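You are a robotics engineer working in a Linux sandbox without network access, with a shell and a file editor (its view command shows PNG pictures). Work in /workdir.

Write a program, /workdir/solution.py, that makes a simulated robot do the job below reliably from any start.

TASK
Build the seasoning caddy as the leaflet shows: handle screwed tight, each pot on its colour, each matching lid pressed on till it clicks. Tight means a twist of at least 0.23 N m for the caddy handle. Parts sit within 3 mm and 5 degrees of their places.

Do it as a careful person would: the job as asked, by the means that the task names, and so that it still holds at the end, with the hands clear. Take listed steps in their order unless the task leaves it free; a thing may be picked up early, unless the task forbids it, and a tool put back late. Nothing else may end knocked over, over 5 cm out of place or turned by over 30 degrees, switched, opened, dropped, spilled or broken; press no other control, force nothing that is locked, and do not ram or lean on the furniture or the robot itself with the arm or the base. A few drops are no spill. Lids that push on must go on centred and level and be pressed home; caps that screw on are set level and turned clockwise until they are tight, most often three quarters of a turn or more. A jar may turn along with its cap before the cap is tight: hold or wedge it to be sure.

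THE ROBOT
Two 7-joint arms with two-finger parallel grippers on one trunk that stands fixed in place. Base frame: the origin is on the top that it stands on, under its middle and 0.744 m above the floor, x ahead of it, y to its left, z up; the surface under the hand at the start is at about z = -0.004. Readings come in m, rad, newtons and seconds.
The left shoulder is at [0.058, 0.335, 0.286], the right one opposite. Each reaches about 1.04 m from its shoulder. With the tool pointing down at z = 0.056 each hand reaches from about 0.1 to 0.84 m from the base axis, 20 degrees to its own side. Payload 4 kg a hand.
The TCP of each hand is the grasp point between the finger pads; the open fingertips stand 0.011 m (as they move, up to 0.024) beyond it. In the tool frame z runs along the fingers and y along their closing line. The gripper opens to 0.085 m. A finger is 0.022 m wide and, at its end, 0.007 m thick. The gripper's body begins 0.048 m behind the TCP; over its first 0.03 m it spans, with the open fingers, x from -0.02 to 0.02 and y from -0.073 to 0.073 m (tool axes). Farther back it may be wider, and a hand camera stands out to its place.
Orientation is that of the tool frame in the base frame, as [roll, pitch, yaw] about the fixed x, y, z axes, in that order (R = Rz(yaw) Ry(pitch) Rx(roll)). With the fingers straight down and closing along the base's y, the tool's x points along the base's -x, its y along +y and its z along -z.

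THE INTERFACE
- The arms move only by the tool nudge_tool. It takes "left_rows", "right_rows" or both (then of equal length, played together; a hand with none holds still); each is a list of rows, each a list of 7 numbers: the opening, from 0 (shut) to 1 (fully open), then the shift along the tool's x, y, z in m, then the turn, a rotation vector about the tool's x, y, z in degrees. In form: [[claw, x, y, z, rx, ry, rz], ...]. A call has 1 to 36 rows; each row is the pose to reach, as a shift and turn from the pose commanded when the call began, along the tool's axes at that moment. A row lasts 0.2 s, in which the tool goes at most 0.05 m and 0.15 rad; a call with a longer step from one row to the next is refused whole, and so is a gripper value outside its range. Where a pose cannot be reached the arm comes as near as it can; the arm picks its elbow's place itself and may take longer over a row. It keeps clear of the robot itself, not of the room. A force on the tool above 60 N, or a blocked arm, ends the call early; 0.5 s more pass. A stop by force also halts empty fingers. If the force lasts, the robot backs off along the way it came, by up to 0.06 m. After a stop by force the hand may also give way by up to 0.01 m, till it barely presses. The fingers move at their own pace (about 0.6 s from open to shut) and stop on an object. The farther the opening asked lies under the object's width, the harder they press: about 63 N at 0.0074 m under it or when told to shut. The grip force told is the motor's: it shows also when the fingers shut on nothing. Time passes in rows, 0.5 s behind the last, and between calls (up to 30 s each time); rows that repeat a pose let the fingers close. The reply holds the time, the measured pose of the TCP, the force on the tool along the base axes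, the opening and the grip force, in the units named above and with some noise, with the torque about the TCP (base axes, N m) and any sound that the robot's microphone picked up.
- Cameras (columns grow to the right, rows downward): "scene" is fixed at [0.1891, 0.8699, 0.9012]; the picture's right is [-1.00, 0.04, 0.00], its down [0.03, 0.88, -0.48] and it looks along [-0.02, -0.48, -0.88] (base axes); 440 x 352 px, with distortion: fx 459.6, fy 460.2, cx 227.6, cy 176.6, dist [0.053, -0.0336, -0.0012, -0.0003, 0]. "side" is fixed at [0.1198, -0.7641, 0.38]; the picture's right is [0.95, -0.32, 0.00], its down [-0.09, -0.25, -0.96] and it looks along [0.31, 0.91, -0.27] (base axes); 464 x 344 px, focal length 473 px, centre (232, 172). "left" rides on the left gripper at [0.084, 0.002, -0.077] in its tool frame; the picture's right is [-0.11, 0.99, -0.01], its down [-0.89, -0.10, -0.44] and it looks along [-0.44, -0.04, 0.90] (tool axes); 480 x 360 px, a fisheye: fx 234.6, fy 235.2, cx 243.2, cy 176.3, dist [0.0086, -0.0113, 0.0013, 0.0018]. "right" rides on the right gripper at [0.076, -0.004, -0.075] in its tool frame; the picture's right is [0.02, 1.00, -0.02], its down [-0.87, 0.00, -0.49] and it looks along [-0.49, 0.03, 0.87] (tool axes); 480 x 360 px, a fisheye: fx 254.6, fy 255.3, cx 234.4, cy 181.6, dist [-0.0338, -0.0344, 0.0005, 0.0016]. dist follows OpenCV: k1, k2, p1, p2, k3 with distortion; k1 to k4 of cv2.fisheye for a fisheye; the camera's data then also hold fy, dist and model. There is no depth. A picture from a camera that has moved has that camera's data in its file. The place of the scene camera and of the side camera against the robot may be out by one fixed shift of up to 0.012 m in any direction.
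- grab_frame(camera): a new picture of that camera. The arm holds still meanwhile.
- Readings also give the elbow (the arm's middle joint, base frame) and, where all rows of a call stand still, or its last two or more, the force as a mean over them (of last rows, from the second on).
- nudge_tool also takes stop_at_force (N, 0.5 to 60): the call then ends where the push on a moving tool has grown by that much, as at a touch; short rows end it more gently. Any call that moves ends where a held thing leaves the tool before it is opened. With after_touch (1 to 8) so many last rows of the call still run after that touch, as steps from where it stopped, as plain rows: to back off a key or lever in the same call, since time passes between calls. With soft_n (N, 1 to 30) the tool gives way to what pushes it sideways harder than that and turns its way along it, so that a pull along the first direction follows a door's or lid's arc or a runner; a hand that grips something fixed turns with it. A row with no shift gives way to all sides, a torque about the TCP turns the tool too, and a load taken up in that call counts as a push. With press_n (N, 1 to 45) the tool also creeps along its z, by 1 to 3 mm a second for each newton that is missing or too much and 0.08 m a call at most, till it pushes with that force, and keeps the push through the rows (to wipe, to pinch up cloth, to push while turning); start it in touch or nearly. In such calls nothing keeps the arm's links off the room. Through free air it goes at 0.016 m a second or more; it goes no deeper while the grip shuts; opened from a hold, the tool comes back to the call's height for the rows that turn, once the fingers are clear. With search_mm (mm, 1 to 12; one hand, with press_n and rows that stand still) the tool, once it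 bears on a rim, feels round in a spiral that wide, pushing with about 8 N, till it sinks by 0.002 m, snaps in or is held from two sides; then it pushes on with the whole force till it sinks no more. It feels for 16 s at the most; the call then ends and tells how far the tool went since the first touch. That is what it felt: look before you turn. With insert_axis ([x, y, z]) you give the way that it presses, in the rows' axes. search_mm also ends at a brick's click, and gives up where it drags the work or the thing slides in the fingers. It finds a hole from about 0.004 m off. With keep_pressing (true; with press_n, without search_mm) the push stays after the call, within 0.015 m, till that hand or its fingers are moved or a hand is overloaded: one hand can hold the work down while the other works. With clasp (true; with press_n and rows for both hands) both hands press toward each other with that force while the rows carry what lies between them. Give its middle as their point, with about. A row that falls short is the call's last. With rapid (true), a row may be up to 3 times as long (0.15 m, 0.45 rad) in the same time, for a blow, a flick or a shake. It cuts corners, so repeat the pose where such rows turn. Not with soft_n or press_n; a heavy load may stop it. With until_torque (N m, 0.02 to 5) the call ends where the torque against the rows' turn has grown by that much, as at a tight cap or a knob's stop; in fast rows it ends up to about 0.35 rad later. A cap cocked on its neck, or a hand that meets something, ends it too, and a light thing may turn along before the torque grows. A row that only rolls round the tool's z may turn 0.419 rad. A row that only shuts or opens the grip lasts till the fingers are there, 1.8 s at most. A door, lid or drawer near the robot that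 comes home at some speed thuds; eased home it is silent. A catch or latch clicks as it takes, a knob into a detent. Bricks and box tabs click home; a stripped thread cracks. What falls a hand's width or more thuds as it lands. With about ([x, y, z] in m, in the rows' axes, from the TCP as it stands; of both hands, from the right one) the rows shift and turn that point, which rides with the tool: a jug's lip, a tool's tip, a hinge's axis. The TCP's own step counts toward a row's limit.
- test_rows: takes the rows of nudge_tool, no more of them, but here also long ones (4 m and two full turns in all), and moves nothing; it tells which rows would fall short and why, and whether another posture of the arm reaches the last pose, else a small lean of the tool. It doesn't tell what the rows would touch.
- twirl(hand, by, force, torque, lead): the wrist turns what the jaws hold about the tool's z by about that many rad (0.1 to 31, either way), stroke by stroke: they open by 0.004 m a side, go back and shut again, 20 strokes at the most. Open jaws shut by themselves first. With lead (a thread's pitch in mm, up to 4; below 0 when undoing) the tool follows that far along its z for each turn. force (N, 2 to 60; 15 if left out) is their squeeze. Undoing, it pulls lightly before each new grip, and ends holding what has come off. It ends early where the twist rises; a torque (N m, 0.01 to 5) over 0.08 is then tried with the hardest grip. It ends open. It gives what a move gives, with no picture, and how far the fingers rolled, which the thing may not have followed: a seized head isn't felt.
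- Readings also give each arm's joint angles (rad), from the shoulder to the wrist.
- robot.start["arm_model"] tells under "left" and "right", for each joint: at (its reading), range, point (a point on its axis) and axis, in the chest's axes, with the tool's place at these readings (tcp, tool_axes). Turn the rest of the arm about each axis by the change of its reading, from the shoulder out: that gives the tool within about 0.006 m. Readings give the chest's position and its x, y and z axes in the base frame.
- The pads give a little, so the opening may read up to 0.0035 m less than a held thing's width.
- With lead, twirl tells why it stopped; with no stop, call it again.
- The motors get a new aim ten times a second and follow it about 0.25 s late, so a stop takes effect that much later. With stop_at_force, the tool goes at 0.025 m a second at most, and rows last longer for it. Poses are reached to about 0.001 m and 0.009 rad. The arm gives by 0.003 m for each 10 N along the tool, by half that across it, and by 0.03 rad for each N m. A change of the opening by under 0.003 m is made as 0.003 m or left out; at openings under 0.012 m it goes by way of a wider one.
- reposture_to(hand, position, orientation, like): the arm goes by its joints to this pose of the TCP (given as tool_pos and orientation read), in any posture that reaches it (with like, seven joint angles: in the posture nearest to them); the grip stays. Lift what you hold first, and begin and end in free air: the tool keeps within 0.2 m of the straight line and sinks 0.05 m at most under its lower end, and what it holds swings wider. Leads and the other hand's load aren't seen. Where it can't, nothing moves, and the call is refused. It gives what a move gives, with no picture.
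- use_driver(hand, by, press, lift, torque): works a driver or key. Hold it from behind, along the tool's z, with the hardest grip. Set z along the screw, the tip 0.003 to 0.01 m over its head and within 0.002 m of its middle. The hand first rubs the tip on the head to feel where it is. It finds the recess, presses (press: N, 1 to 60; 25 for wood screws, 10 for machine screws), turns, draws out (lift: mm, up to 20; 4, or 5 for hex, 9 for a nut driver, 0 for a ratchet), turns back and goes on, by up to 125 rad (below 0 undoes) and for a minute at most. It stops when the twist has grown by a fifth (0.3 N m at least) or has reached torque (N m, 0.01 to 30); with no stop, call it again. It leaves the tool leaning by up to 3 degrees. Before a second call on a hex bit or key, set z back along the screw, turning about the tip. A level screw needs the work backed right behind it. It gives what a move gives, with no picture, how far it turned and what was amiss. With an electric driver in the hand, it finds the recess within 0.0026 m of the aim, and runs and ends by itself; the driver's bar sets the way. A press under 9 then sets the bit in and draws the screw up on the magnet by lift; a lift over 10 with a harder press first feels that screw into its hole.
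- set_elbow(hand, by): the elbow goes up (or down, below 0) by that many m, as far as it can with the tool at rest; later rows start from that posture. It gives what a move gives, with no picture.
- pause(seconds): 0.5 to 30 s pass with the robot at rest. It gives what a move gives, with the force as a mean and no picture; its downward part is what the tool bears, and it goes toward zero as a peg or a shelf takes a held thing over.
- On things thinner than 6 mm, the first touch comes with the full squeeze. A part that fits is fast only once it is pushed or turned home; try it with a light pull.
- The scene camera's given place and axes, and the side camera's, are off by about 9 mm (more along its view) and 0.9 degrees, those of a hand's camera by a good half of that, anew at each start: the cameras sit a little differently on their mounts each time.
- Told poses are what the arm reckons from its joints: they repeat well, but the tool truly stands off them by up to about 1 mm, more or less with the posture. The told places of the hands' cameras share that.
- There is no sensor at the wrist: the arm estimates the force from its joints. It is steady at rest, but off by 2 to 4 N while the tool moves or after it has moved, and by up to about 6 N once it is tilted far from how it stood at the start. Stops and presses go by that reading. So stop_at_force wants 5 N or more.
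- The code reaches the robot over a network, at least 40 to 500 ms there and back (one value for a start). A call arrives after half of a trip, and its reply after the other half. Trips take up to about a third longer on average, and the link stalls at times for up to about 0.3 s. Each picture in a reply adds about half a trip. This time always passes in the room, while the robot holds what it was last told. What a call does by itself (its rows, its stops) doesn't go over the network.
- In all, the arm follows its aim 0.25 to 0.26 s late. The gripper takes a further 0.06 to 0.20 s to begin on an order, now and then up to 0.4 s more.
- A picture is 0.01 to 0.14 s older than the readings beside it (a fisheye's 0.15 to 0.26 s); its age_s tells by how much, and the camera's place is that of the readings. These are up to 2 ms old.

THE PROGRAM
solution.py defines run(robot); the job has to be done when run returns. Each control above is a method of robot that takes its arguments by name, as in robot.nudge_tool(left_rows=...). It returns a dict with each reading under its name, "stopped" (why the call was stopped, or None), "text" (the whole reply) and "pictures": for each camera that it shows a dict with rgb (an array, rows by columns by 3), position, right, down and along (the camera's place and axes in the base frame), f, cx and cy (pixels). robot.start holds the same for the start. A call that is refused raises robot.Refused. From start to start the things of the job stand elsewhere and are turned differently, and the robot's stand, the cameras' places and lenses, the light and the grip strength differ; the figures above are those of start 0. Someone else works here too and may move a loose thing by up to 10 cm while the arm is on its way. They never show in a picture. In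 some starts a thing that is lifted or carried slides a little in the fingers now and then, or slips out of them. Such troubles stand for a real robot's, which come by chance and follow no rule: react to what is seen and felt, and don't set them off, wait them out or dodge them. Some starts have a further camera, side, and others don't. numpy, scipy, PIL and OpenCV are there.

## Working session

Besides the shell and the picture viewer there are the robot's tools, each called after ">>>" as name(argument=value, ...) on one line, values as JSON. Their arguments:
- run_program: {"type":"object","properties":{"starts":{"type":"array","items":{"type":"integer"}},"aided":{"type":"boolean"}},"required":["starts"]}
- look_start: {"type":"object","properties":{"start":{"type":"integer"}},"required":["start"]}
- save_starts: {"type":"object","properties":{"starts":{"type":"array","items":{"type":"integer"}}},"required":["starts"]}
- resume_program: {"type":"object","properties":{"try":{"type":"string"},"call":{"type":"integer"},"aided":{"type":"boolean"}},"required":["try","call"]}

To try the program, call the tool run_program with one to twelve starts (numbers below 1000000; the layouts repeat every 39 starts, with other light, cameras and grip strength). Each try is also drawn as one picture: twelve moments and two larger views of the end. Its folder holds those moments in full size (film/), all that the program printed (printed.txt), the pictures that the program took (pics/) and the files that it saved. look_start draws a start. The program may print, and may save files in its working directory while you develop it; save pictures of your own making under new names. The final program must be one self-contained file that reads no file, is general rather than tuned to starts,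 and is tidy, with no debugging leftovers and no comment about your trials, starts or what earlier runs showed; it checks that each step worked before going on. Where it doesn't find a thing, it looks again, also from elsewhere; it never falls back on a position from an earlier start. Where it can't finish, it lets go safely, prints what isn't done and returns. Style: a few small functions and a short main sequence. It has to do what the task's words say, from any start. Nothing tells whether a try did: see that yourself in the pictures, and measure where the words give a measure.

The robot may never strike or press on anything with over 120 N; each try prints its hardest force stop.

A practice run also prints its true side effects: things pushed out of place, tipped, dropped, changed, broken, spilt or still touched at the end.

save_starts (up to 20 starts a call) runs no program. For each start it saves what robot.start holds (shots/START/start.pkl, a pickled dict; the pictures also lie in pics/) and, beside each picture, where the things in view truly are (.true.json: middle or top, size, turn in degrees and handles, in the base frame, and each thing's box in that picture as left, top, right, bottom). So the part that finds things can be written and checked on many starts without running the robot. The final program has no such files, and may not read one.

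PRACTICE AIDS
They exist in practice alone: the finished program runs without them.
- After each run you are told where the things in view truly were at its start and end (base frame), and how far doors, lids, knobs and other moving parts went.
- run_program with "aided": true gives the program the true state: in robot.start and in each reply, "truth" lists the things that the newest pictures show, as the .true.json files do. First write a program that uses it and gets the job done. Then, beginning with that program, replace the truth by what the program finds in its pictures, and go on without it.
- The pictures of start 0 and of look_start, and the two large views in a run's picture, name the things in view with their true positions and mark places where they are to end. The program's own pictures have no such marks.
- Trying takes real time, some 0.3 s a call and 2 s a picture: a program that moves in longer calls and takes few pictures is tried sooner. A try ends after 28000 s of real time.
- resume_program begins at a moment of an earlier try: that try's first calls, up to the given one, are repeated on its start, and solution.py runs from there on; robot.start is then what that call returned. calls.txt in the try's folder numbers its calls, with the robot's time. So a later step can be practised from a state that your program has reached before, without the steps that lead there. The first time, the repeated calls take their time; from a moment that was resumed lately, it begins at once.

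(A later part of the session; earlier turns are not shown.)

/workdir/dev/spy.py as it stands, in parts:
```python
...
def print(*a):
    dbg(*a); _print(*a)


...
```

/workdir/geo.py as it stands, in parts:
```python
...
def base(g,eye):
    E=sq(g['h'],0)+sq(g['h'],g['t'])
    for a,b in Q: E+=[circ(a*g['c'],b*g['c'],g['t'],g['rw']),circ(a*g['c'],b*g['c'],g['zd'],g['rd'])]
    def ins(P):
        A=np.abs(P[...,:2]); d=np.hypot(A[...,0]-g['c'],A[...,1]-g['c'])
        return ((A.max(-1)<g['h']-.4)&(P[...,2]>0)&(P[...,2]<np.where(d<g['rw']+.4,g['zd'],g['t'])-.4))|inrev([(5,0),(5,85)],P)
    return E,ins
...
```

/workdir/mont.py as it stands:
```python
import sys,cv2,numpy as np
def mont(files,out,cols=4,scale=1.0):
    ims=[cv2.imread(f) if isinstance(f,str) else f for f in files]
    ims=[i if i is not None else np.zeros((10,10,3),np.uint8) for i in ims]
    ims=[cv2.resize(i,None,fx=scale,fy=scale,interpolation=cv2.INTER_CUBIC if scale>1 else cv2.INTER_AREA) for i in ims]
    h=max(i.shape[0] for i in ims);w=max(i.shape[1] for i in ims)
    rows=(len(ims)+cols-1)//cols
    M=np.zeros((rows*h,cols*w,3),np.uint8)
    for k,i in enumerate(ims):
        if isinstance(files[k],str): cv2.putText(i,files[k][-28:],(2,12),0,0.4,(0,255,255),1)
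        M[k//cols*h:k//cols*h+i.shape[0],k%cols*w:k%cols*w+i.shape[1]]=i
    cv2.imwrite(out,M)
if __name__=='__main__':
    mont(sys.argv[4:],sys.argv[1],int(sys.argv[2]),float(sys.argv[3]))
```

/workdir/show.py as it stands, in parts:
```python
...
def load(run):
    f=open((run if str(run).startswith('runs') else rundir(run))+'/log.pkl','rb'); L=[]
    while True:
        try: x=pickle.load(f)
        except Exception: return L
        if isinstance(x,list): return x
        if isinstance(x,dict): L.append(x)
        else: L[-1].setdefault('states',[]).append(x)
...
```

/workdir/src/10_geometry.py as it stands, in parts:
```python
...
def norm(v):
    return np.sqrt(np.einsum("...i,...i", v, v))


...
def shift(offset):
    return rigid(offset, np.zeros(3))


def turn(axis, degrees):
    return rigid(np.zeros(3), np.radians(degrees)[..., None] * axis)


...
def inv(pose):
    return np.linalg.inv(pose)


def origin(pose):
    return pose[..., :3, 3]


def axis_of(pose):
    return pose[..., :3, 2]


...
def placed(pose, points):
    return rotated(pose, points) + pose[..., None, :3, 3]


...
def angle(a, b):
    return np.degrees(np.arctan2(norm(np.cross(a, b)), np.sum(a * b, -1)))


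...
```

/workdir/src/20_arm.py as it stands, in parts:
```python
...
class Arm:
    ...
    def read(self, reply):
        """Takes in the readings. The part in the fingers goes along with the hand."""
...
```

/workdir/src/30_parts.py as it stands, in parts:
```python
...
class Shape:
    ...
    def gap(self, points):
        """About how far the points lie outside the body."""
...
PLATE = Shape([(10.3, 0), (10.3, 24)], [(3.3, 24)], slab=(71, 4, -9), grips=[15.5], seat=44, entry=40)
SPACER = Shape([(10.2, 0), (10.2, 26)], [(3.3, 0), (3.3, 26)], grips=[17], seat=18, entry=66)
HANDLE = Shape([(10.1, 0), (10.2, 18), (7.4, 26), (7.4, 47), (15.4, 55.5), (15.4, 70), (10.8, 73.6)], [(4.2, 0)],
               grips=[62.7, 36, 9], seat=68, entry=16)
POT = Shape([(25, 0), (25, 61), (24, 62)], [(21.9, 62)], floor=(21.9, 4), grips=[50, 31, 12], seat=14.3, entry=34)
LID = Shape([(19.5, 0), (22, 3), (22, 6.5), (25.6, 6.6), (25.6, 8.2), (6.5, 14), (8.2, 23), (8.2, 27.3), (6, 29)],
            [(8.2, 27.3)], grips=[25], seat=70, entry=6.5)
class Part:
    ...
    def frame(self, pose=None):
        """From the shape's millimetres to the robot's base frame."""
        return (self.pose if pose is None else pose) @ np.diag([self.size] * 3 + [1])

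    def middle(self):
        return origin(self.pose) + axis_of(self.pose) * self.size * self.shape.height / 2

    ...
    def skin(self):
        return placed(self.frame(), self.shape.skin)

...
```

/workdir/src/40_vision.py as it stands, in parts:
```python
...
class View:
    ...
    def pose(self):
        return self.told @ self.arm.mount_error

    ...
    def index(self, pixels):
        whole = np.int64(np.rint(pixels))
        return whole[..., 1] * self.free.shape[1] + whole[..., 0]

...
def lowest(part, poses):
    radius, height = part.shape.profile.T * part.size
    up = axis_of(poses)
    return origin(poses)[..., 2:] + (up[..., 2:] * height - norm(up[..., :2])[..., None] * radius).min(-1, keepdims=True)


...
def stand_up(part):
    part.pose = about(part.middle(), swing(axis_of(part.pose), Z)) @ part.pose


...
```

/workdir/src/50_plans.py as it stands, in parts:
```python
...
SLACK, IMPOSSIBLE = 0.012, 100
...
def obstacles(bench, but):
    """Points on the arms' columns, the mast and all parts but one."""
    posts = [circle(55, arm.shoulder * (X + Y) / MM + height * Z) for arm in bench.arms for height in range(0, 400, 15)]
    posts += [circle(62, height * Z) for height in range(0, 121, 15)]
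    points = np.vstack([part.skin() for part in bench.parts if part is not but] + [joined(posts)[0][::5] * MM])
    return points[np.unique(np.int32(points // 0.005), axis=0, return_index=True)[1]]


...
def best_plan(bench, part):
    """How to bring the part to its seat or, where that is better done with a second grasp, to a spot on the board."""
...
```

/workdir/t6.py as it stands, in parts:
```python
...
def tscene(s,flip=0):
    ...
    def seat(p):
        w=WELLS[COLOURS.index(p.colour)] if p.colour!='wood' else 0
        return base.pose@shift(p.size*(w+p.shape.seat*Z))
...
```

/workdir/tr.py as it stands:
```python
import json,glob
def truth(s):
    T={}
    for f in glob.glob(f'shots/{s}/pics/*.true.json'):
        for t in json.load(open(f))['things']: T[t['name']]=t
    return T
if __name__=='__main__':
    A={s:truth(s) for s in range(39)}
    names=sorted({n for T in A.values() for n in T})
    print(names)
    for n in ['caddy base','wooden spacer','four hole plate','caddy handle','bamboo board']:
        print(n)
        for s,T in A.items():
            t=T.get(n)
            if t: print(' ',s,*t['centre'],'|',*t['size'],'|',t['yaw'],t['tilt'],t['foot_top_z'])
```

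```bash
cd /workdir && grep -A32 -E "^\* approach handle pic45" runs/018_start19/dbg.txt | cut -c1-560; python3 -c "
import pickle
s=pickle.load(open('shots/0/start.pkl','rb')); print(s['arm_model'])"
```

```text
* approach handle pic45 [0.1855 0.1842 0.0162] tilt96.9 ERR[1.5 0.2 1.2] tt97 0.58
   #267 nudge r 1 t518 p[0.1558, 0.1683, 0.0894] q[1.5, 0.59, 0.06, 1.89, 0.25, 0.41, 1.32] F[0.5, 1.2, -0.3] T[-0.1, -0.05, 0.01] w0.0415 g0.0  
   #268 nudge r 15 t522 p[0.1581, 0.184, 0.0321] q[1.52, 0.73, 0.09, 1.87, 0.27, 0.3, 1.28] F[0.5, 0.1, 0.1] T[0.03, -0.08, 0.17] w0.0415 g0.0 {'stop_at_force': 8} 
   #269 nudge r 1 t523 p[0.1581, 0.184, 0.0322] q[1.52, 0.73, 0.09, 1.87, 0.27, 0.3, 1.28] F[0.5, 0.2, 0.2] T[0.01, -0.08, 0.17] w0.0307 g39.5  
   #270 nudge r 6 t525 p[0.1579, 0.1835, 0.0722] q[1.5, 0.65, 0.05, 1.85, 0.26, 0.4, 1.3] F[1.5, 1.8, -1.3] T[-0.17, 0.09, -0.09] w0.0307 g39.3  
   #271 nudge r 5 t527 p[0.1581, 0.1828, 0.2608] q[1.43, 0.37, -0.03, 1.59, 0.18, 0.93, 1.44] F[1.1, 0.9, -0.7] T[-0.14, 0.11, 0.0] w0.0307 g38.9  
   #272 reposture_to REFUSED it found no way there; nothing moved
   #273 nudge r 24 t532 p[0.2902, 0.3098, 0.2591] q[0.14, 1.69, -1.58, 1.79, -0.22, -0.11, 1.91] F[-1.5, 1.8, -3.1] T[0.36, -0.28, -0.12] w0.0307 g38.6  
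   #274 nudge r 1 t533 p[0.2903, 0.3098, 0.2592] q[0.14, 1.69, -1.58, 1.79, -0.22, -0.11, 1.92] F[-1.5, 1.8, -3.0] T[0.37, -0.28, -0.12] w0.0307 g38.1  
   #275 pic 46 right
* in hand handle pic46 [0.2855 0.3286 0.2343] tilt0.3 ERR[ 0.5 -1.4 -0.7] tt1 0.62 foot moved [ 0.   0.1 -0.1] [0.  0.3 0. ]
* caddy base pic46 [0.2855 0.3272 0.0481] tilt0.0 ERR[0.5 0.2 0.1] tt0 dyaw-0.5 0.5
   #276 nudge r 4 t535 p[0.2896, 0.3093, 0.1629] q[0.13, 1.91, -1.53, 1.74, -0.07, -0.05, 1.99] F[-1.2, 1.2, -2.2] T[0.31, -0.26, -0.14] w0.0307 g38.3  
   #277 nudge r 1 t536 p[0.2896, 0.3093, 0.1632] q[0.13, 1.91, -1.53, 1.74, -0.07, -0.05, 1.98] F[-1.2, 1.3, -2.2] T[0.32, -0.28, -0.15] w0.0307 g38.7  
   #278 pic 47 right
* in hand handle pic47 [0.2847 0.3279 0.1384] tilt0.6 ERR[ 0.7 -2.1 -0.6] tt1 0.71 foot moved [ 0.  -0.2  0. ] [0.  0.3 0.1]
* caddy base pic47 [0.2855 0.3269 0.048 ] tilt0.0 ERR[ 0.5 -0.1  0. ] tt0 dyaw1.3 0.48
* caddy SOUGHT base pic47 [0.348  0.3821 0.0481] tilt0.0 ERR[63.  55.1  0.1] tt0 dyaw32.1 0.14
   #279 nudge r 3 t538 p[0.2895, 0.3097, 0.2592] q[0.14, 1.68, -1.57, 1.79, -0.2, -0.11, 1.88] F[0.0, 1.3, -2.2] T[0.35, -0.29, -0.12] w0.0307 g38.8  
   #280 reposture_to REFUSED it found no way there; nothing moved
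   #281 nudge r 13 t542 p[0.3071, 0.2038, 0.2601] q[0.74, 2.02, -1.87, 2.26, 0.46, -2.05, 2.14] F[1.1, 3.6, -2.2] T[0.32, -0.52, -0.5] w0.0307 g39.3  
   #282 reposture_to REFUSED it found no way there; nothing moved
   #283 nudge r 13 t543 p[0.3127, 0.192, 0.2682] q[0.88, 2.14, -2.05, 2.23, 0.68, -2.05, 2.35] F[0.3, 4.9, -3.2] T[0.46, -0.72, -0.72] w0.0307 g38.7  ['right hand out of reach, approached as far as the arm can: row 3 (row 3: joint 2, 6 at its end (1 is at the shoulder); short by 0.005 m and 0.052 rad)', 'the right upper arm leant on something, up to 35 N', 'stops so far: 1', 'stopped in row 3 (right hand): the arm was blocked; the commanded pose is now the measured one']
   #284 nudge r 33 t545 p[0.306, 0.1958, 0.2702] q[0.87, 2.14, -2.02, 2.22, 0.7, -2.03, 2.33] F[0.1, 5.2, -2.7] T[0.42, -0.63, -0.78] w0.0307 g38.9 {'stop_at_force': 8} ['the right upper arm leant on something, up to 69 N', 'hardest press of base, trunk or arm so far: 68 N', 'stops so far: 2', 'stopped in row 6 (right hand): the arm was blocked (upper arm on something outside); the commanded pose is now the measured one']
   #285 nudge r 1 t546 p[0.3065, 0.1953, 0.2705] q[0.88, 2.14, -2.03, 2.23, 0.69, -2.03, 2.33] F[0.3, 5.0, -3.6] T[0.48, -0.7, -0.86] w0.0425 g0.2  ['the right upper arm leant on something, up to 13 N', 'heard: thud', 'hardest press of base, trunk or arm so far: 68 N', 'stops so far: 2']
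   #286 nudge r 4 t548 p[0.3067, 0.1955, 0.3002] q[0.93, 2.1, -2.13, 2.23, 0.67, -2.05, 2.42] F[0.4, 4.3, -2.8] T[0.43, -0.61, -0.86] w0.0425 g0.0  ['hardest press of base, trunk or arm so far: 68 N', 'stops so far: 2']
The handle: the caddy is not where it was.
   #287 repos r 0 t556 p[0.351, 0.0062, 0.3089] q[-0.07, 0.15, -1.28, 2.54, -0.82, -0.77, -0.1] F[1.8, 3.6, -2.4] T[0.13, -0.19, -0.28] w0.0425 g0.0  ['hardest press of base, trunk or arm so far: 68 N', 'stops so far: 2']
   #288 repos r 0 t562 p[0.3305, -0.1525, 0.3179] q[0.52, -0.27, 0.02, 2.16, -0.11, 0.8, -1.06] F[0.5, 1.4, -2.2] T[0.0, 0.0, -0.04] w0.0425 g0.0  ['hardest press of base, trunk or arm so far: 68 N', 'stops so far: 2']
   #289 repos r 0 t564 p[0.2885, -0.2585, 0.3259] q[0.31, -0.16, 0.01, 1.94, 0.0, 1.36, -1.57] F[-0.3, 1.7, -0.2] T[-0.17, 0.0, -0.12] w0.0425 g0.0  ['hardest press of base, trunk or arm so far: 68 N', 'stops so far: 2']
   #290 repos l 0 t569 p[0.1699, 0.5434, 0.304] q[-1.1, -0.15, -0.0, 2.0, 0.0, 1.28, -0.15] F[0.2, -0.9, 0.4] T[0.03, 0.15, 0.18] w0.0848 g0.1  ['hardest press of base, trunk or arm so far: 68 N', 'stops so far: 2']
   #291 repos l 0 t574 p[0.2552, 0.4696, 0.2818] q[-0.69, -0.13, -0.06, 2.06, -0.0, 1.21, 1.28] F[-0.2, 0.6, -0.1] T[-0.24, 0.14, 0.1] w0.0848 g0.0  ['hardest press of base, trunk or arm so far: 68 N', 'stops so far: 2']
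   #292 repos l 0 t579 p[0.3298, 0.3697, 0.2597] q[-0.34, -0.02, -0.19, 2.04, 0.0, 1.12, 2.69] F[0.9, 1.4, -0.9] T[-0.28, 0.21, 0.12] w0.0848 g0.1  ['hardest press of base, trunk or arm so far: 68 N', 'stops so far: 2']
{'left': {'at': [-0.34383, 0.39794, 0.39008, 1.51058, -0.15656, 1.26362, -2.39197], 'range': [[-3.05433, 3.05433], [-2.19911, 2.19911], [-3.05433, 3.05433], [0.03491, 2.53073], [-3.05433, 3.05433], [-2.04204, 2.04204], [-3.05433, 3.05433]], 'point': [[0.06, 0.33, -0.1283], [0.0582, 0.3351, 0.0], [0.1328, 0.3685, 0.194], [0.2136, 0.3912, 0.387], [0.3627, 0.5223, 0.323], [0.4364, 0.5913, 0.291], [0.4367, 0.591, 0.1236]], 'axis': [[0.0, 0.0, -1.0], [-0.337, 0.9415, 0.0], [0.3649, 0.1306, 0.9219], [-0.6417, 0.7527, 0.1473], [0.6953, 0.652, -0.3023], [-0.6843, 0.7292, -0.0014], [0.001, -0.0009, -1.0]], 'slides': [False, False, False, False, False, False, False], 'tcp': [0.4369, 0.5908, -0.0185], 'tool_axes': [[-1.0, -0.0041, -0.001], [-0.0041, 1.0, -0.0009], [0.001, -0.0009, -1.0]]}, 'right': {'at': [0.86464, 0.47508, -0.01972, 1.40342, 0.00925, 1.26309, 2.25444], 'range': [[-3.05433, 3.05433], [-2.19911, 2.19911], [-3.05433, 3.05433], [0.03491, 2.53073], [-3.05433, 3.05433], [-2.04204, 2.04204], [-3.05433, 3.05433]], 'point': [[0.06, -0.33, -0.1283], [0.0641, -0.3335, 0.0], [0.1314, -0.2644, 0.1871], [0.1889, -0.1871, 0.3742], [0.3098, -0.0293, 0.3112], [0.3736, 0.0489, 0.2791], [0.3734, 0.0491, 0.1117]], 'axis': [[0.0, 0.0, 1.0], [-0.7609, 0.6489, 0.0], [-0.2968, -0.3481, -0.8892], [-0.7721, 0.6354, 0.009], [-0.6035, -0.7377, 0.3028], [-0.774, 0.6333, 0.0002], [0.0002, -0.0001, 1.0]], 'slides': [False, False, False, False, False, False, False], 'tcp': [0.3734, 0.0491, -0.0304], 'tool_axes': [[-1.0, 0.002, 0.0002], [0.002, 1.0, 0.0001], [-0.0002, 0.0001, -1.0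]]}}
```

```bash
cd /workdir && grep -h -E "REFUSED|out of reach" runs/01[68]_start*/dbg.txt | sed -E 's/.*(REFUSED|out of reach)/\1/; s/row [0-9]+/row N/g; s/short by.*//' | sort | uniq -c | sort -rn | head -20; for d in runs/018_start*; do echo $d $(grep -c REFUSED $d/dbg.txt) $(grep -c "out of reach" $d/dbg.txt) $(grep -c thud $d/dbg.txt); done;  grep -h "^PLAN" runs/018_start*/dbg.txt | awk '{ if ($(NF-3)>25 || $(NF-2)>25) print }' | sort | uniq | head -70
```

```text
     28 out of reach, approached as far as the arm can: row N (row N: the arm would meet the other arm; 
      9 REFUSED it found no way there; nothing moved
      2 out of reach, approached as far as the arm can: row N (row N: the arm would meet the robot's body; 
      2 out of reach, approached as far as the arm can: row N (row N: joint 7 at its end (1 is at the shoulder); 
      1 out of reach, approached as far as the arm can: row N (row N: joint 2, 6 at its end (1 is at the shoulder); 
runs/018_start0 0 0 0
runs/018_start10 2 3 1
runs/018_start14 0 0 0
runs/018_start19 5 2 1
runs/018_start21 0 0 0
runs/018_start23 0 0 0
runs/018_start25 0 0 0
runs/018_start26 0 0 0
runs/018_start33 0 0 0
runs/018_start37 0 0 0
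runs/018_start8 1 0 0
PLAN handle left 16.4 44.0 60.0 62.7 True
PLAN handle left 3.5 31.0 0.0 62.7 True
PLAN handle left 4.6 54.0 30.0 62.7 True
PLAN handle left 5.5 34.0 50.0 62.7 True
PLAN handle right 10.3 20.0 70.0 62.7 True
PLAN handle right 10.4 21.0 70.0 62.7 True
PLAN handle right 1000.2 85.0 0.0 62.7 True
PLAN handle right 12.8 27.0 60.0 62.7 True
PLAN handle right 122.4 4.0 80.0 62.7 True
PLAN handle right 122.5 7.0 80.0 62.7 True
PLAN handle right 122.6 3.0 80.0 62.7 True
PLAN handle right 122.7 4.0 80.0 62.7 True
PLAN handle right 122.8 3.0 80.0 62.7 True
PLAN handle right 122.8 4.0 80.0 62.7 True
PLAN handle right 122.9 4.0 80.0 62.7 True
PLAN handle right 123.0 3.0 80.0 62.7 True
PLAN handle right 123.0 4.0 80.0 62.7 True
PLAN handle right 123.1 20.0 70.0 62.7 True
PLAN handle right 123.1 3.0 80.0 62.7 True
PLAN handle right 123.1 4.0 80.0 62.7 True
PLAN handle right 123.2 20.0 70.0 62.7 True
PLAN handle right 123.2 4.0 80.0 62.7 True
PLAN handle right 123.3 20.0 70.0 62.7 True
PLAN handle right 123.3 3.0 80.0 62.7 True
PLAN handle right 13.3 17.0 90.0 62.7 True
PLAN handle right 14.3 26.0 22.0 62.7 False
PLAN handle right 28.2 35.0 32.0 9 False
PLAN handle right 5.2 40.0 40.0 62.7 True
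PLAN handle right 5.9 32.0 50.0 62.7 True
PLAN handle right 6.5 24.0 60.0 62.7 True
PLAN handle right 7.6 13.0 70.0 62.7 True
PLAN handle right 7.6 37.0 60.0 62.7 True
PLAN handle right 7.7 14.0 70.0 62.7 True
PLAN handle right 8.1 28.0 70.0 62.7 True
PLAN handle right 8.2 19.0 70.0 62.7 True
PLAN handle right 8.5 27.0 60.0 62.7 True
PLAN handle right 8.6 26.0 70.0 62.7 True
PLAN handle right 8.8 27.0 60.0 62.7 True
PLAN red pot left 6.4 11.0 30.0 50 True
PLAN red pot left 8.9 61.0 30.0 50 False
PLAN red pot right 9.2 53.0 40.0 50 False
PLAN spacer left 4.2 30.0 30.0 17 True
PLAN spacer left 5.4 30.0 30.0 17 True
PLAN spacer right 5.2 40.0 40.0 17 True
PLAN spacer right 5.4 30.0 30.0 17 True
PLAN spacer right 5.8 40.0 40.0 17 True
PLAN spacer right 6.1 30.0 30.0 17 True
PLAN spacer right 9.0 25.0 60.0 17 True
PLAN spacer right 9.6 29.0 60.0 17 True
PLAN white lid left 116.6 40.0 40.0 25 True
PLAN white lid left 13.5 40.0 40.0 25 True
PLAN white lid right 11.4 40.0 40.0 25 True
PLAN white pot right 6.1 26.0 30.0 50 True
PLAN yellow lid left 1.2 31.0 0.0 25 True
PLAN yellow pot left 8.7 54.0 40.0 50 False
```

```bash
cd /workdir && cat dev/off.py dev/ed.py t6.py t7.py show.py build.sh; grep -B2 -A2 REFUSED runs/018_start8/dbg.txt | cut -c1-250
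```

```text
import sys,glob,pickle,time,types
sys.path.insert(0,'/workdir')
import os
os.environ['OPENBLAS_NUM_THREADS']='1'
from show import load,rundir
from mont import mont
for f in sorted(glob.glob('/workdir/src/*.py')): exec(compile(open(f).read(),f,'exec'))
cv2.setNumThreads(1)
def note(*a): pass
def dbg(*a): pass
np.set_printoptions(precision=2,suppress=True,linewidth=200)
def fake_arms(s=0):
    r=types.SimpleNamespace(start=pickle.load(open(f'/workdir/shots/{s%39}/start.pkl','rb')))
    A={n:Arm(r,n) for n in('left','right')}
    return A
def mkview(A,l):
    a=A[l['hand']]; a.width=l['w']; a.pose=rigid(np.array(l['p']),Rotation.from_euler('xyz',l['o']).as_rotvec()); return View(a,l['pic'])
def truths(L):
    T={}
    for l in L:
        for t in l['truth'] or []: T[t['name']]=t
    return T
def draw(v,parts,k=2,mask=False,crop=None):
    im=v.picture['rgb'][...,::-1].copy()
    if mask: im[...,0][v.free==0]=120
    im=cv2.resize(im,None,fx=k,fy=k,interpolation=cv2.INTER_CUBIC)
    for p in parts:
        if p.pose is None: continue
        P=edge_offsets(p,v,parts,2)[0]
        for u in v.pixels(P)-BORDER: cv2.circle(im,tuple(((u+.5)*k*8-4).astype(int).tolist()),6,(255,255,0),-1,cv2.LINE_AA,3)
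    if crop is not None:
        u=v.pixels(crop[0][None])[0]-BORDER; im=cv2.getRectSubPix(im,(crop[1]*k,crop[1]*k),(float(u[0]*k),float(u[1]*k)))
    return cv2.rotate(im,cv2.ROTATE_180)
def read_pal(base,VS):
    ring=circle(12,WELL_FLOOR*Z)[0]
    spots=np.array([w+ring for w in WELLS]+[circle(13,18*Z)[0][:len(ring)]])
    out={}
    for arm in {v.arm for v in VS}:
        use=nearest([v for v in VS if v.arm is arm],base.middle(),5)
        tints=np.median([v.tones.reshape(-1,3)[v.index(v.inside(v.pixels(placed(base.frame(),spots)))),1:] for v in use],(0,2))
        order=max(itertools.permutations(range(4)),key=lambda o:np.sum(tints[list(o)]*[[-1,0],[1,0],[0,-1],[0,0]]))
        arm.palette=dict(zip(COLOURS+('wood',),map(tuple,tints[list(order)+[4]])))
    return order
def all_parts(size):
    P=[Part('four hole plate',PLATE),Part('caddy handle',HANDLE)]+[Part(c+' pot lid',LID,c) for c in COLOURS]+[Part(c+' seasoning pot',POT,c) for c in COLOURS]+[Part('wooden spacer',SPACER)]
    for p in P: p.size=size
    return P
def scene(d):
    L=pickle.load(open(d+'/log.pkl','rb')); A=fake_arms(); VS=[mkview(A,l) for l in L]; T=truths(L)
    base=Part('caddy base',BASE); base.pose,base.size,me=pickle.load(open('cal.pkl','rb'))[d]
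    for n in A: A[n].mount_error=me[n]
    read_pal(base,VS); return A,VS,T,base
def true_name(part):
    return {"base": "caddy base", "spacer": "wooden spacer", "plate": "four hole plate", "handle": "caddy handle"}.get(
        part.name, part.name.replace(" pot", " seasoning pot").replace(" lid", " pot lid"))
def new_bench():
    b=Bench(types.SimpleNamespace(start=pickle.load(open(f'/workdir/shots/0/start.pkl','rb')))); b.A={a.name:a for a in b.arms}; b.P={p.name:p for p in b.parts}; return b
def restore(b,st):
    for p in b.parts: p.pose,p.size=st['poses'][p.name],st['size']
    b.wells=st['wells']; b.caddy=[b.P[n] for n in st['caddy']]
    for a in b.arms: a.mount_error,a.palette=st['mount'][a.name],st['palette'][a.name]
def survey_scene(d):
    "bench calibrated afresh from the first 17 pictures of a run"
    L=load(d)
    n=next((i+1 for i,l in enumerate(L) if 'states' in l),17); L=L[max(0,n-(17 if int(d[5:8])<16 else 25)):n]
    b=new_bench(); VS=[mkview(b.A,l) for l in L]; T=truths(L)
    b.spot_base(VS[0],np.array([.32,L[0]['p'][1],.012])); b.calibrate(VS[1:]); return b,VS[1:],T
def scenes():
    return [d for d in sorted(glob.glob('runs/0*')) if int(d[5:8])>=12 and d not in('runs/012_start0',) and os.path.exists(d+'/log.pkl') and os.path.getsize(d+'/log.pkl')>8e6 and not os.path.exists(d+'/skip')]
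def sub(f,*pairs):
    s=open(f).read()
    for a,b in zip(pairs[::2],pairs[1::2]):
        assert s.count(a)==1,(f,a,s.count(a)); s=s.replace(a,b)
    open(f,'w').write(s)
def cut(f,a,b,new):
    s=open(f).read(); i=s.index(a); j=s.index(b,i) if b else len(s); open(f,'w').write(s[:i]+new+s[j:])
GEO,ARM,PARTS,VIS,PLANS,BENCH,STEPS=["src/"+n+".py" for n in "10_geometry 20_arm 30_parts 40_vision 50_plans 60_bench 70_steps".split()]
exec(open('dev/off.py').read())
from tr import truth
F={int(d.split('start')[1]):f for d,f in {**pickle.load(open('found0.pkl','rb')),**pickle.load(open('found1.pkl','rb'))}.items()}
def tscene(s,flip=0):
    T=truth(s); A=fake_arms(s); tb=T['caddy base']; size=tb['size'][0]/150
    base=Part('caddy base',BASE); base.size=size; base.pose=shift(np.r_[tb['centre'][:2],tb['foot_top_z'][0]])@turn(Z,tb['yaw'])
    P={p.name:p for p in all_parts(size)}
    order=['wooden spacer','four hole plate','caddy handle']+[c+' seasoning pot' for c in COLOURS]+[c+' pot lid' for c in COLOURS]
    out=[]
    for n in order:
        p=P[n]
        if s in F: p.pose=F[s][n]
        elif n in T: t=T[n]; p.pose=shift(np.array(t['centre']))@turn(Z,t['yaw']+flip+(-105 if 'handle' in n else 90*('plate' not in n)))@turn(Y,t['tilt'])@shift(-size*p.shape.height/2*Z)
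        else: continue
        out.append(p)
    def seat(p):
        w=WELLS[COLOURS.index(p.colour)] if p.colour!='wood' else 0
        return base.pose@shift(p.size*(w+p.shape.seat*Z))
    return types.SimpleNamespace(arms=list(A.values()),base=base,parts=[base]+out,failures=[],seat=seat)
if __name__=='__main__':
  for s in eval(sys.argv[1]):
    b=tscene(s,int(sys.argv[2])); o=[]; t0=time.time()
    for p in b.parts[1:]:
      w=''
      for k in range(3):
        try: pl=best_plan(b,p)
        except Trouble: w+='NONE'; break
        w+=f"{pl.arm.name[0]}{angle(axis_of(p.pose@pl.grasp),-Z):.0f}/{angle(axis_of(pl.goal),-Z):.0f}:{pl.cost:.0f}" if pl.cost>5 or k else pl.arm.name[0]
        p.pose=pl.goal@inv(pl.grasp)
        if pl.final: break
        w+='>'
      o.append(w); p.pose=b.seat(p)
    print(s,'*'*(s in F),*o,round(time.time()-t0))
exec(open('dev/off.py').read())
import json
def pics_scene(d,s):
    b=new_bench(); VS=[]
    st=pickle.load(open(f'shots/{s}/start.pkl','rb')); b=Bench(types.SimpleNamespace(start=st)); b.A={a.name:a for a in b.arms}; b.P={p.name:p for p in b.parts}
    for f in sorted(glob.glob(d+'/pics/*.png')):
        n=f.split('_')[-1][:-4]
        if n not in b.A or '/000_' in f: continue
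        pic=json.load(open(f[:-3]+'json')); pic['rgb']=cv2.imread(f)[...,::-1].copy(); a=b.A[n]; a.pose=camera_pose(pic)@inv(a.mount); VS.append(View(a,pic))
    return b,VS[:25]
if __name__=='__main__':
  from tr import truth
  for s in eval(sys.argv[1]):
    b,VS=pics_scene(f'runs/016_start{s}',s); T=truth(s); o=[]
    def note(p,what,sc):
        t=T[true_name(p)]; e=(p.middle()-t['centre'])*1e3
        o.append(f'{sc:.2f}'[1:] if norm(e)<5 and min(abs(p.tilt()-t['tilt']),abs(180-p.tilt()-t['tilt']) if p.shape is SPACER else 99)<8 else f'BAD({p.name} {sc:.2f} {e.round()} {p.tilt():.0f}/{t["tilt"]})')
    print(s,len(VS),b.spot_base(VS[0],np.array([.32,origin(VS[0].pose)[1],.012])), b.calibrate(VS[1:]))
    b.find_loose(VS[1:]); print(*o)
    for p in b.parts[1:]:
        for k in range(3):
            pl=best_plan(b,p)
            if pl.cost>7: print('  ',p.name,f"{pl.arm.name[0]}{angle(axis_of(p.pose@pl.grasp),-Z):.0f}/{angle(axis_of(pl.goal),-Z):.0f}:{pl.cost:.0f}",pl.grip,pl.final)
            p.pose=pl.goal@inv(pl.grasp)
            if pl.final: break
  import resource; print(resource.getrusage(0).ru_maxrss/1e3)
import pickle,cv2,sys,glob
from mont import mont
def rundir(run):
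    a,_,b=str(run).partition('_'); return sorted(glob.glob(f'runs/{int(a):03d}_start{b or "*"}'))[0]
def load(run):
    f=open((run if str(run).startswith('runs') else rundir(run))+'/log.pkl','rb'); L=[]
    while True:
        try: x=pickle.load(f)
        except Exception: return L
        if isinstance(x,list): return x
        if isinstance(x,dict): L.append(x)
        else: L[-1].setdefault('states',[]).append(x)
if __name__=='__main__':
    L=load(sys.argv[1]); sc=float(sys.argv[2]); idx=eval(sys.argv[3]) if len(sys.argv)>3 else range(len(L))
    ims=[]
    for i in idx:
        im=cv2.rotate(L[i]['pic']['rgb'][...,::-1],cv2.ROTATE_180) if L[i]['pic'].get('model')=='fisheye' else L[i]['pic']['rgb'][...,::-1].copy()
        cv2.putText(im,f"{i} {L[i]['tag']}",(2,12),0,0.45,(0,255,255),1); ims.append(im)
    print(len(L))
    mont(ims,'v/a.png',int(round(4/sc)),sc)
#!/bin/bash
cd /workdir
if [ "$1" = final ]; then cat src/*.py | grep -v '# DEV$' > solution.py; else cat src/*.py $1 dev/spy.py > solution.py; fi
python3 -m py_compile solution.py && wc -l solution.py
   #326 nudge r 5 t680 p[0.1971, 0.035, 0.0703] q[1.29, 0.66, -0.03, 1.83, 0.19, 0.87, 0.41] F[1.1, 1.7, 0.6] T[-0.27, 0.25, -0.07] w0.0309 g31.7  
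   #327 nudge r 5 t683 p[0.1977, 0.035, 0.2595] q[1.27, 0.39, -0.05, 1.56, 0.15, 1.4, 0.5] F[1.2, 1.8, 0.5] T[-0.16, 0.17, 0.01] w0.0309 g30.8  
   #328 reposture_to REFUSED it found no way there; nothing moved
   #329 nudge r 27 t690 p[0.3225, 0.1331, 0.2602] q[1.98, 0.7, 0.52, 1.85, 1.16, 1.0, -2.36] F[1.7, 5.6, 1.8] T[-0.42, 0.24, -0.68] w0.0309 g31.1  
   #330 nudge r 1 t690 p[0.3225, 0.1331, 0.2601] q[1.98, 0.7, 0.52, 1.85, 1.16, 1.0, -2.36] F[1.8, 5.6, 1.8] T[-0.42, 0.24, -0.67] w0.0309 g31.1  
```

```bash
cd /workdir && grep -vE "^   #" runs/018_start23/dbg.txt | grep -E "handle" | cut -c1-150 | awk 'NR<8 || NR>62' | head -40; grep -vE "^   #" runs/018_start14/dbg.txt | grep -E "handle" | cut -c1-150 | head -30
```

```text
* survey handle pic24 [ 0.1196 -0.3794  0.0103] tilt84.6 ERR[-0.4  0.6 -0.7] tt84 0.55
* refind handle pic42 [ 0.1196 -0.3794  0.0106] tilt85.0 ERR[-0.4  0.6 -0.4] tt84 0.6
PLAN handle right 1000.2 85.0 0.0 62.7 True
* refind handle pic44 [ 0.1196 -0.3796  0.0108] tilt85.1 ERR[-0.4  0.4 -0.2] tt84 0.59
PLAN handle right 1000.2 85.0 0.0 62.7 True
* refind handle pic46 [ 0.1195 -0.3795  0.011 ] tilt84.9 ERR[-0.5  0.5  0. ] tt84 0.63
PLAN handle right 1000.2 85.0 0.0 62.7 True
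PLAN handle right 28.2 35.0 32.0 9 False
* approach handle pic235 [ 0.1196 -0.3796  0.0111] tilt85.4 ERR[-0.4  0.4  0.1] tt84 0.61
* in hand handle pic236 [ 0.2807 -0.057   0.2369] tilt109.1 ERR[ 1.7 -3.   9.9] tt128 0.61 foot moved [-2.8  0.3 -4.9] [ 0.2 21.1  0.2]
* in hand handle pic237 [ 0.2824 -0.06    0.0384] tilt87.9 ERR[ 0.4 -1.   9.4] tt103 0.7 foot moved [-1.1  0.   2. ] [0.1 0.2 0.1]
* refind handle pic239 [ 0.2775 -0.0528  0.0216] tilt83.7 ERR[-1.5  1.2 -0.4] tt83 0.75
PLAN handle right 6.5 24.0 60.0 62.7 True
* approach handle pic242 [ 0.2777 -0.0526  0.0212] tilt82.4 ERR[-1.3  1.4 -0.8] tt83 0.72
* in hand handle pic243 [ 0.3013 -0.2291  0.2294] tilt0.1 ERR[-0.7 -1.1 -0.6] tt1 0.83 foot moved [-1.1  0.3 -0.1] [ 0.   0.1 -0. ]
* in hand handle pic244 [ 0.3002 -0.2293  0.1347] tilt0.1 ERR[-0.8 -0.3 -0.3] tt1 0.77 foot moved [ 0.2 -0.2 -0.1] [ 0.   0.2 -0. ]
* SEAT handle pic246 [ 0.3012 -0.2283  0.1101] tilt0.2 ERR[-0.8  0.7 -0.9] tt0 0.73 [0.2 0.2 4.8]
* SEAT handle pic266 [ 0.3014 -0.2262  0.1044] tilt0.4 ERR[ 0.4  0.8 -1.6] tt0 0.71 [ 0.4  0.6 -0.9]
* survey handle pic24 [0.3215 0.2087 0.0209] tilt84.9 ERR[ 0.5 -0.3  0.9] tt84 0.61
* refind handle pic42 [0.3215 0.2088 0.0209] tilt84.4 ERR[ 1.5 -5.2  0.9] tt83 0.33
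* SOUGHT handle pic42 [0.3191 0.2124 0.0159] tilt78.2 ERR[-0.9 -1.6 -4.1] tt83 0.5
PLAN handle right 5.2 40.0 40.0 62.7 True
* refind handle pic44 [0.3201 0.2131 0.0188] tilt78.9 ERR[ 0.1 -0.9 -1.2] tt83 0.58
PLAN handle right 5.9 32.0 50.0 62.7 True
* approach handle pic47 [0.3201 0.2136 0.021 ] tilt84.2 ERR[ 0.1 -0.4  1. ] tt83 0.68
The handle: it slipped out of the fingers.
* refind handle pic49 [0.3193 0.2148 0.0618] tilt82.2 ERR[  6.3 -28.2  41.8] tt84 0.015
* SOUGHT handle pic49 [0.3124 0.2426 0.0207] tilt86.6 ERR[-0.6 -0.4  0.7] tt84 0.5
PLAN handle right 122.5 7.0 80.0 62.7 True
* refind handle pic51 [0.313  0.2429 0.0205] tilt83.3 ERR[ 0.  -0.1  0.5] tt84 0.68
PLAN handle right 123.2 20.0 70.0 62.7 True
* refind handle pic53 [0.3127 0.2428 0.0208] tilt84.0 ERR[-0.3 -0.2  0.8] tt84 0.42
PLAN handle right 123.1 20.0 70.0 62.7 True
* refind handle pic55 [0.3127 0.2428 0.0207] tilt84.4 ERR[-0.3 -0.2  0.7] tt84 0.48
PLAN handle right 123.2 4.0 80.0 62.7 True
The handle: no hand can get at it.
* survey handle pic79 [0.3129 0.2429 0.0206] tilt84.5 ERR[-0.1 -0.1  0.6] tt84 0.5
* refind handle pic81 [0.3129 0.2429 0.0206] tilt84.1 ERR[-0.1 -0.1  0.6] tt84 0.69
PLAN handle right 122.8 4.0 80.0 62.7 True
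* refind handle pic83 [0.3129 0.2429 0.0207] tilt84.5 ERR[-0.1 -0.1  0.7] tt84 0.37
* SOUGHT handle pic83 [0.313  0.2429 0.0208] tilt83.9 ERR[-0.  -0.1  0.8] tt84 0.54
PLAN handle right 123.1 4.0 80.0 62.7 True
* refind handle pic85 [0.3129 0.2428 0.021 ] tilt83.9 ERR[-0.1 -0.2  1. ] tt84 0.51
PLAN handle right 123.2 20.0 70.0 62.7 True
* refind handle pic87 [0.313  0.2429 0.0209] tilt83.6 ERR[-0.  -0.1  0.9] tt84 0.62
PLAN handle right 123.1 20.0 70.0 62.7 True
The handle: no hand can get at it.
* survey handle pic111 [0.3131 0.2429 0.0206] tilt83.0 ERR[ 0.1 -0.1  0.6] tt84 0.64
```

```bash
cd /workdir && python3 - <<'E'
from show import *
import numpy as np
ims=[]
for r,idx in (('18_23',[41,44,235]),('18_14',[50,51,55])):
    L=load(r)
    for i in idx: ims.append(cv2.rotate(L[i]['pic']['rgb'][...,::-1],cv2.ROTATE_180))
mont(ims,'v/a.png',3,1)
E
```

```text
(no output)
```

View /workdir/v/a.png

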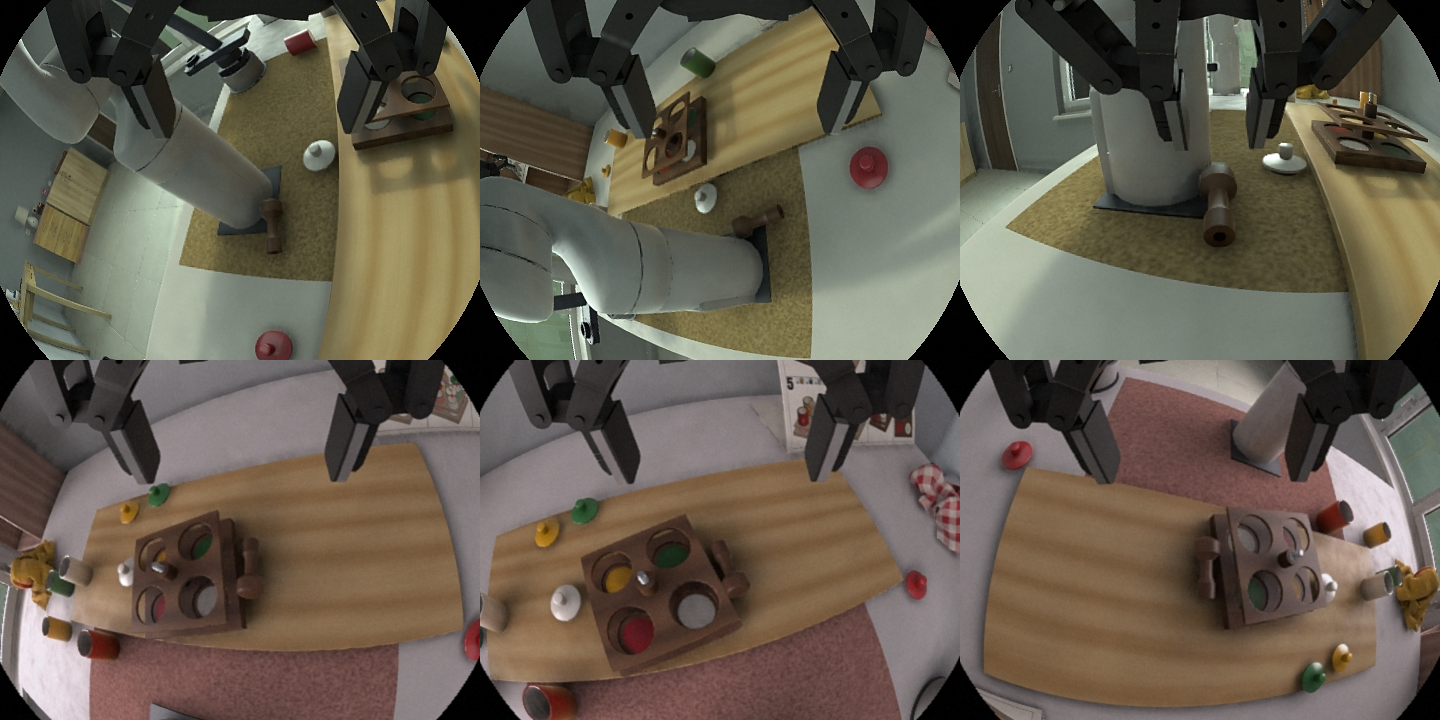

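```bash
cd /workdir && cp -r src dev/src_018 && cat > t10.py <<'E'
"planner Monte Carlo: a part dropped at a random place in a random stable pose"
exec(open('t6.py').read().split("if __name__")[0])
rng=np.random.default_rng(int(sys.argv[2])); res=collections.defaultdict(list)
for it in range(int(sys.argv[1])):
    s=int(rng.integers(39)); b=tscene(s); kinds=eval(sys.argv[3]) if len(sys.argv)>3 else [1,3,3,4,6,8,10]
    if len(b.parts)<12: continue
    k=int(rng.choice(kinds)); p=b.parts[k]
    for q in b.parts[1:k]: q.pose=b.seat(q)
    tilt=rng.choice({SPACER:[90],HANDLE:[84,84,84,180],POT:[90,90,180],LID:[128],PLATE:[0]}[p.shape])
    start=p.middle(); z0=origin(b.base.pose)[2]
    for _ in range(500):
        u=rng.uniform(); c=start*u+(1-u)*origin(b.base.pose)+rng.normal(0,.05,3); c[2]=0
        p.pose=shift(c)@turn(Z,rng.uniform(0,360))@turn(Y,tilt)@shift(-p.size*p.shape.height/2*Z)
        p.pose=shift((z0-lowest(p,p.pose)-.011*(abs(c[0]-origin(b.base.pose)[0]-.03)>.13))*Z)@p.pose
        if min(q.shape.gap(placed(inv(q.frame()),p.skin())).min() for q in b.parts if q is not p)>0 and min(norm((p.skin()-o)[:,:2]).min() for o in [a.shoulder for a in b.arms]+[0*Z])>.06: break
    w=''; ok=False; t0=time.time(); near=spatial.cKDTree(obstacles(b,p)).query(p.skin())[0].min()
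    for j in range(4):
        pl=best_plan(b,p); g=pl.grip
        w+=f" {pl.arm.name[0]}{angle(axis_of(p.pose@pl.grasp),-Z):.0f}/{angle(axis_of(pl.goal),-Z):.0f}:{pl.cost:.0f}"+('' if g==p.shape.grips[0] else f'g{p.shape.grips.index(g)}')
        if pl.cost>=IMPOSSIBLE: break
        p.pose=pl.goal@inv(pl.grasp)
        if pl.final: ok=True; break
        if p.tilt()<50:
            stand_up(p); p.pose=shift((z0-lowest(p,p.pose))*Z)@p.pose
    res[p.name.split()[-1],int(tilt)].append(ok)
    print('ok ' if ok else 'BAD',s,p.name,tilt,c[:2].round(2),f'near{near*1e3:.0f}',w,f'{time.time()-t0:.0f}s',flush=True)
print({k:f'{sum(v)}/{len(v)}' for k,v in res.items()})
E
(timeout 550 python3 t10.py 60 1 > o0.txt &) ; timeout 550 python3 t10.py 60 2 > o1.txt; sleep 5; grep -h -E "BAD|\{" o0.txt o1.txt; grep -h lid o0.txt | head -12
```

```text
BAD 37 yellow pot lid 128 [ 0.31 -0.12] near65  l138/10:1001 1s
BAD 33 yellow pot lid 128 [ 0.36 -0.12] near27  l128/0:1000 1s
BAD 29 green pot lid 128 [0.3  0.25] near13  l128/0:1000 1s
BAD 34 yellow pot lid 128 [ 0.21 -0.14] near89  r128/0:1000 1s
BAD 13 yellow pot lid 128 [0.48 0.17] near9  l128/0:1000 1s
BAD 37 yellow pot lid 128 [ 0.35 -0.08] near100  l138/10:1001 1s
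BAD 20 green pot lid 128 [ 0.41 -0.02] near70  r128/0:1000 1s
BAD 23 green pot lid 128 [ 0.39 -0.09] near65  r128/0:1000 1s
BAD 3 green pot lid 128 [ 0.28 -0.04] near193  l128/0:1000 1s
BAD 13 yellow pot lid 128 [0.44 0.19] near20  l128/0:1000 1s
BAD 0 green pot lid 128 [0.33 0.23] near1  l128/0:1000 1s
BAD 31 green pot lid 128 [0.21 0.32] near30  l128/0:1000 1s
BAD 14 yellow pot lid 128 [0.43 0.45] near72  l138/10:1002 1s
BAD 15 caddy handle 84 [ 0.16 -0.33] near38  l84/0:1000 4s
BAD 38 yellow pot lid 128 [ 0.2  -0.37] near21  r128/0:1000 1s
{('pot', 180): '8/8', ('lid', 128): '0/14', ('handle', 84): '19/20', ('spacer', 90): '5/5', ('pot', 90): '12/12', ('handle', 180): '1/1'}
BAD 34 green pot lid 128 [0.25 0.16] near8  r128/0:1000 1s
BAD 3 green pot lid 128 [0.28 0.13] near100  l128/0:1000 1s
BAD 18 yellow pot lid 128 [0.25 0.41] near5  l128/0:1000 1s
BAD 21 yellow pot lid 128 [ 0.45 -0.13] near35  l128/0:1000 1s
BAD 32 green pot lid 128 [ 0.23 -0.57] near176  r128/0:1000 1s
BAD 27 yellow pot lid 128 [0.37 0.09] near54  l128/0:1000 1s
BAD 2 yellow pot lid 128 [ 0.33 -0.09] near68  r128/0:1000 1s
BAD 24 green pot lid 128 [0.39 0.22] near15  l128/0:1000 1s
BAD 37 green pot lid 128 [ 0.25 -0.42] near18  r128/0:1000 1s
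BAD 22 green pot lid 128 [0.25 0.4 ] near55  l128/0:1000 1s
BAD 7 green pot lid 128 [ 0.45 -0.21] near15  r128/0:1000 1s
BAD 26 green pot lid 128 [0.57 0.28] near123  l128/0:1000 1s
BAD 36 green pot lid 128 [0.39 0.14] near79  l128/0:1000 1s
BAD 5 green pot lid 128 [0.54 0.1 ] near142  l128/0:1000 1s
BAD 36 yellow pot lid 128 [0.49 0.52] near158  l128/0:1001 1s
BAD 31 wooden spacer 90 [0.25 0.05] near3  r20/70:126 1s
BAD 9 yellow pot lid 128 [0.32 0.2 ] near13  l128/0:1000 1s
BAD 13 green pot lid 128 [0.54 0.1 ] near74  l128/0:1000 1s
BAD 33 green pot lid 128 [ 0.19 -0.59] near210  r128/0:1000 1s
BAD 36 green pot lid 128 [0.34 0.17] near32  l128/0:1000 1s
BAD 14 yellow pot lid 128 [0.47 0.58] near164  l138/10:1002 1s
BAD 23 green pot lid 128 [ 0.52 -0.25] near134  r128/0:1000 1s
BAD 27 yellow pot lid 128 [0.29 0.1 ] near58  l128/0:1000 1s
BAD 38 wooden spacer 90 [ 0.23 -0.41] near1  l20/70:126 1s
BAD 35 caddy handle 84 [ 0.12 -0.4 ] near28  r84/0:1000 4s
{('handle', 84): '6/7', ('pot', 180): '6/6', ('spacer', 90): '8/10', ('pot', 90): '12/12', ('lid', 128): '0/22', ('handle', 180): '3/3'}
BAD 37 yellow pot lid 128 [ 0.31 -0.12] near65  l138/10:1001 1s
BAD 33 yellow pot lid 128 [ 0.36 -0.12] near27  l128/0:1000 1s
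BAD 29 green pot lid 128 [0.3  0.25] near13  l128/0:1000 1s
BAD 34 yellow pot lid 128 [ 0.21 -0.14] near89  r128/0:1000 1s
BAD 13 yellow pot lid 128 [0.48 0.17] near9  l128/0:1000 1s
BAD 37 yellow pot lid 128 [ 0.35 -0.08] near100  l138/10:1001 1s
BAD 20 green pot lid 128 [ 0.41 -0.02] near70  r128/0:1000 1s
BAD 23 green pot lid 128 [ 0.39 -0.09] near65  r128/0:1000 1s
BAD 3 green pot lid 128 [ 0.28 -0.04] near193  l128/0:1000 1s
BAD 13 yellow pot lid 128 [0.44 0.19] near20  l128/0:1000 1s
BAD 0 green pot lid 128 [0.33 0.23] near1  l128/0:1000 1s
BAD 31 green pot lid 128 [0.21 0.32] near30  l128/0:1000 1s
```

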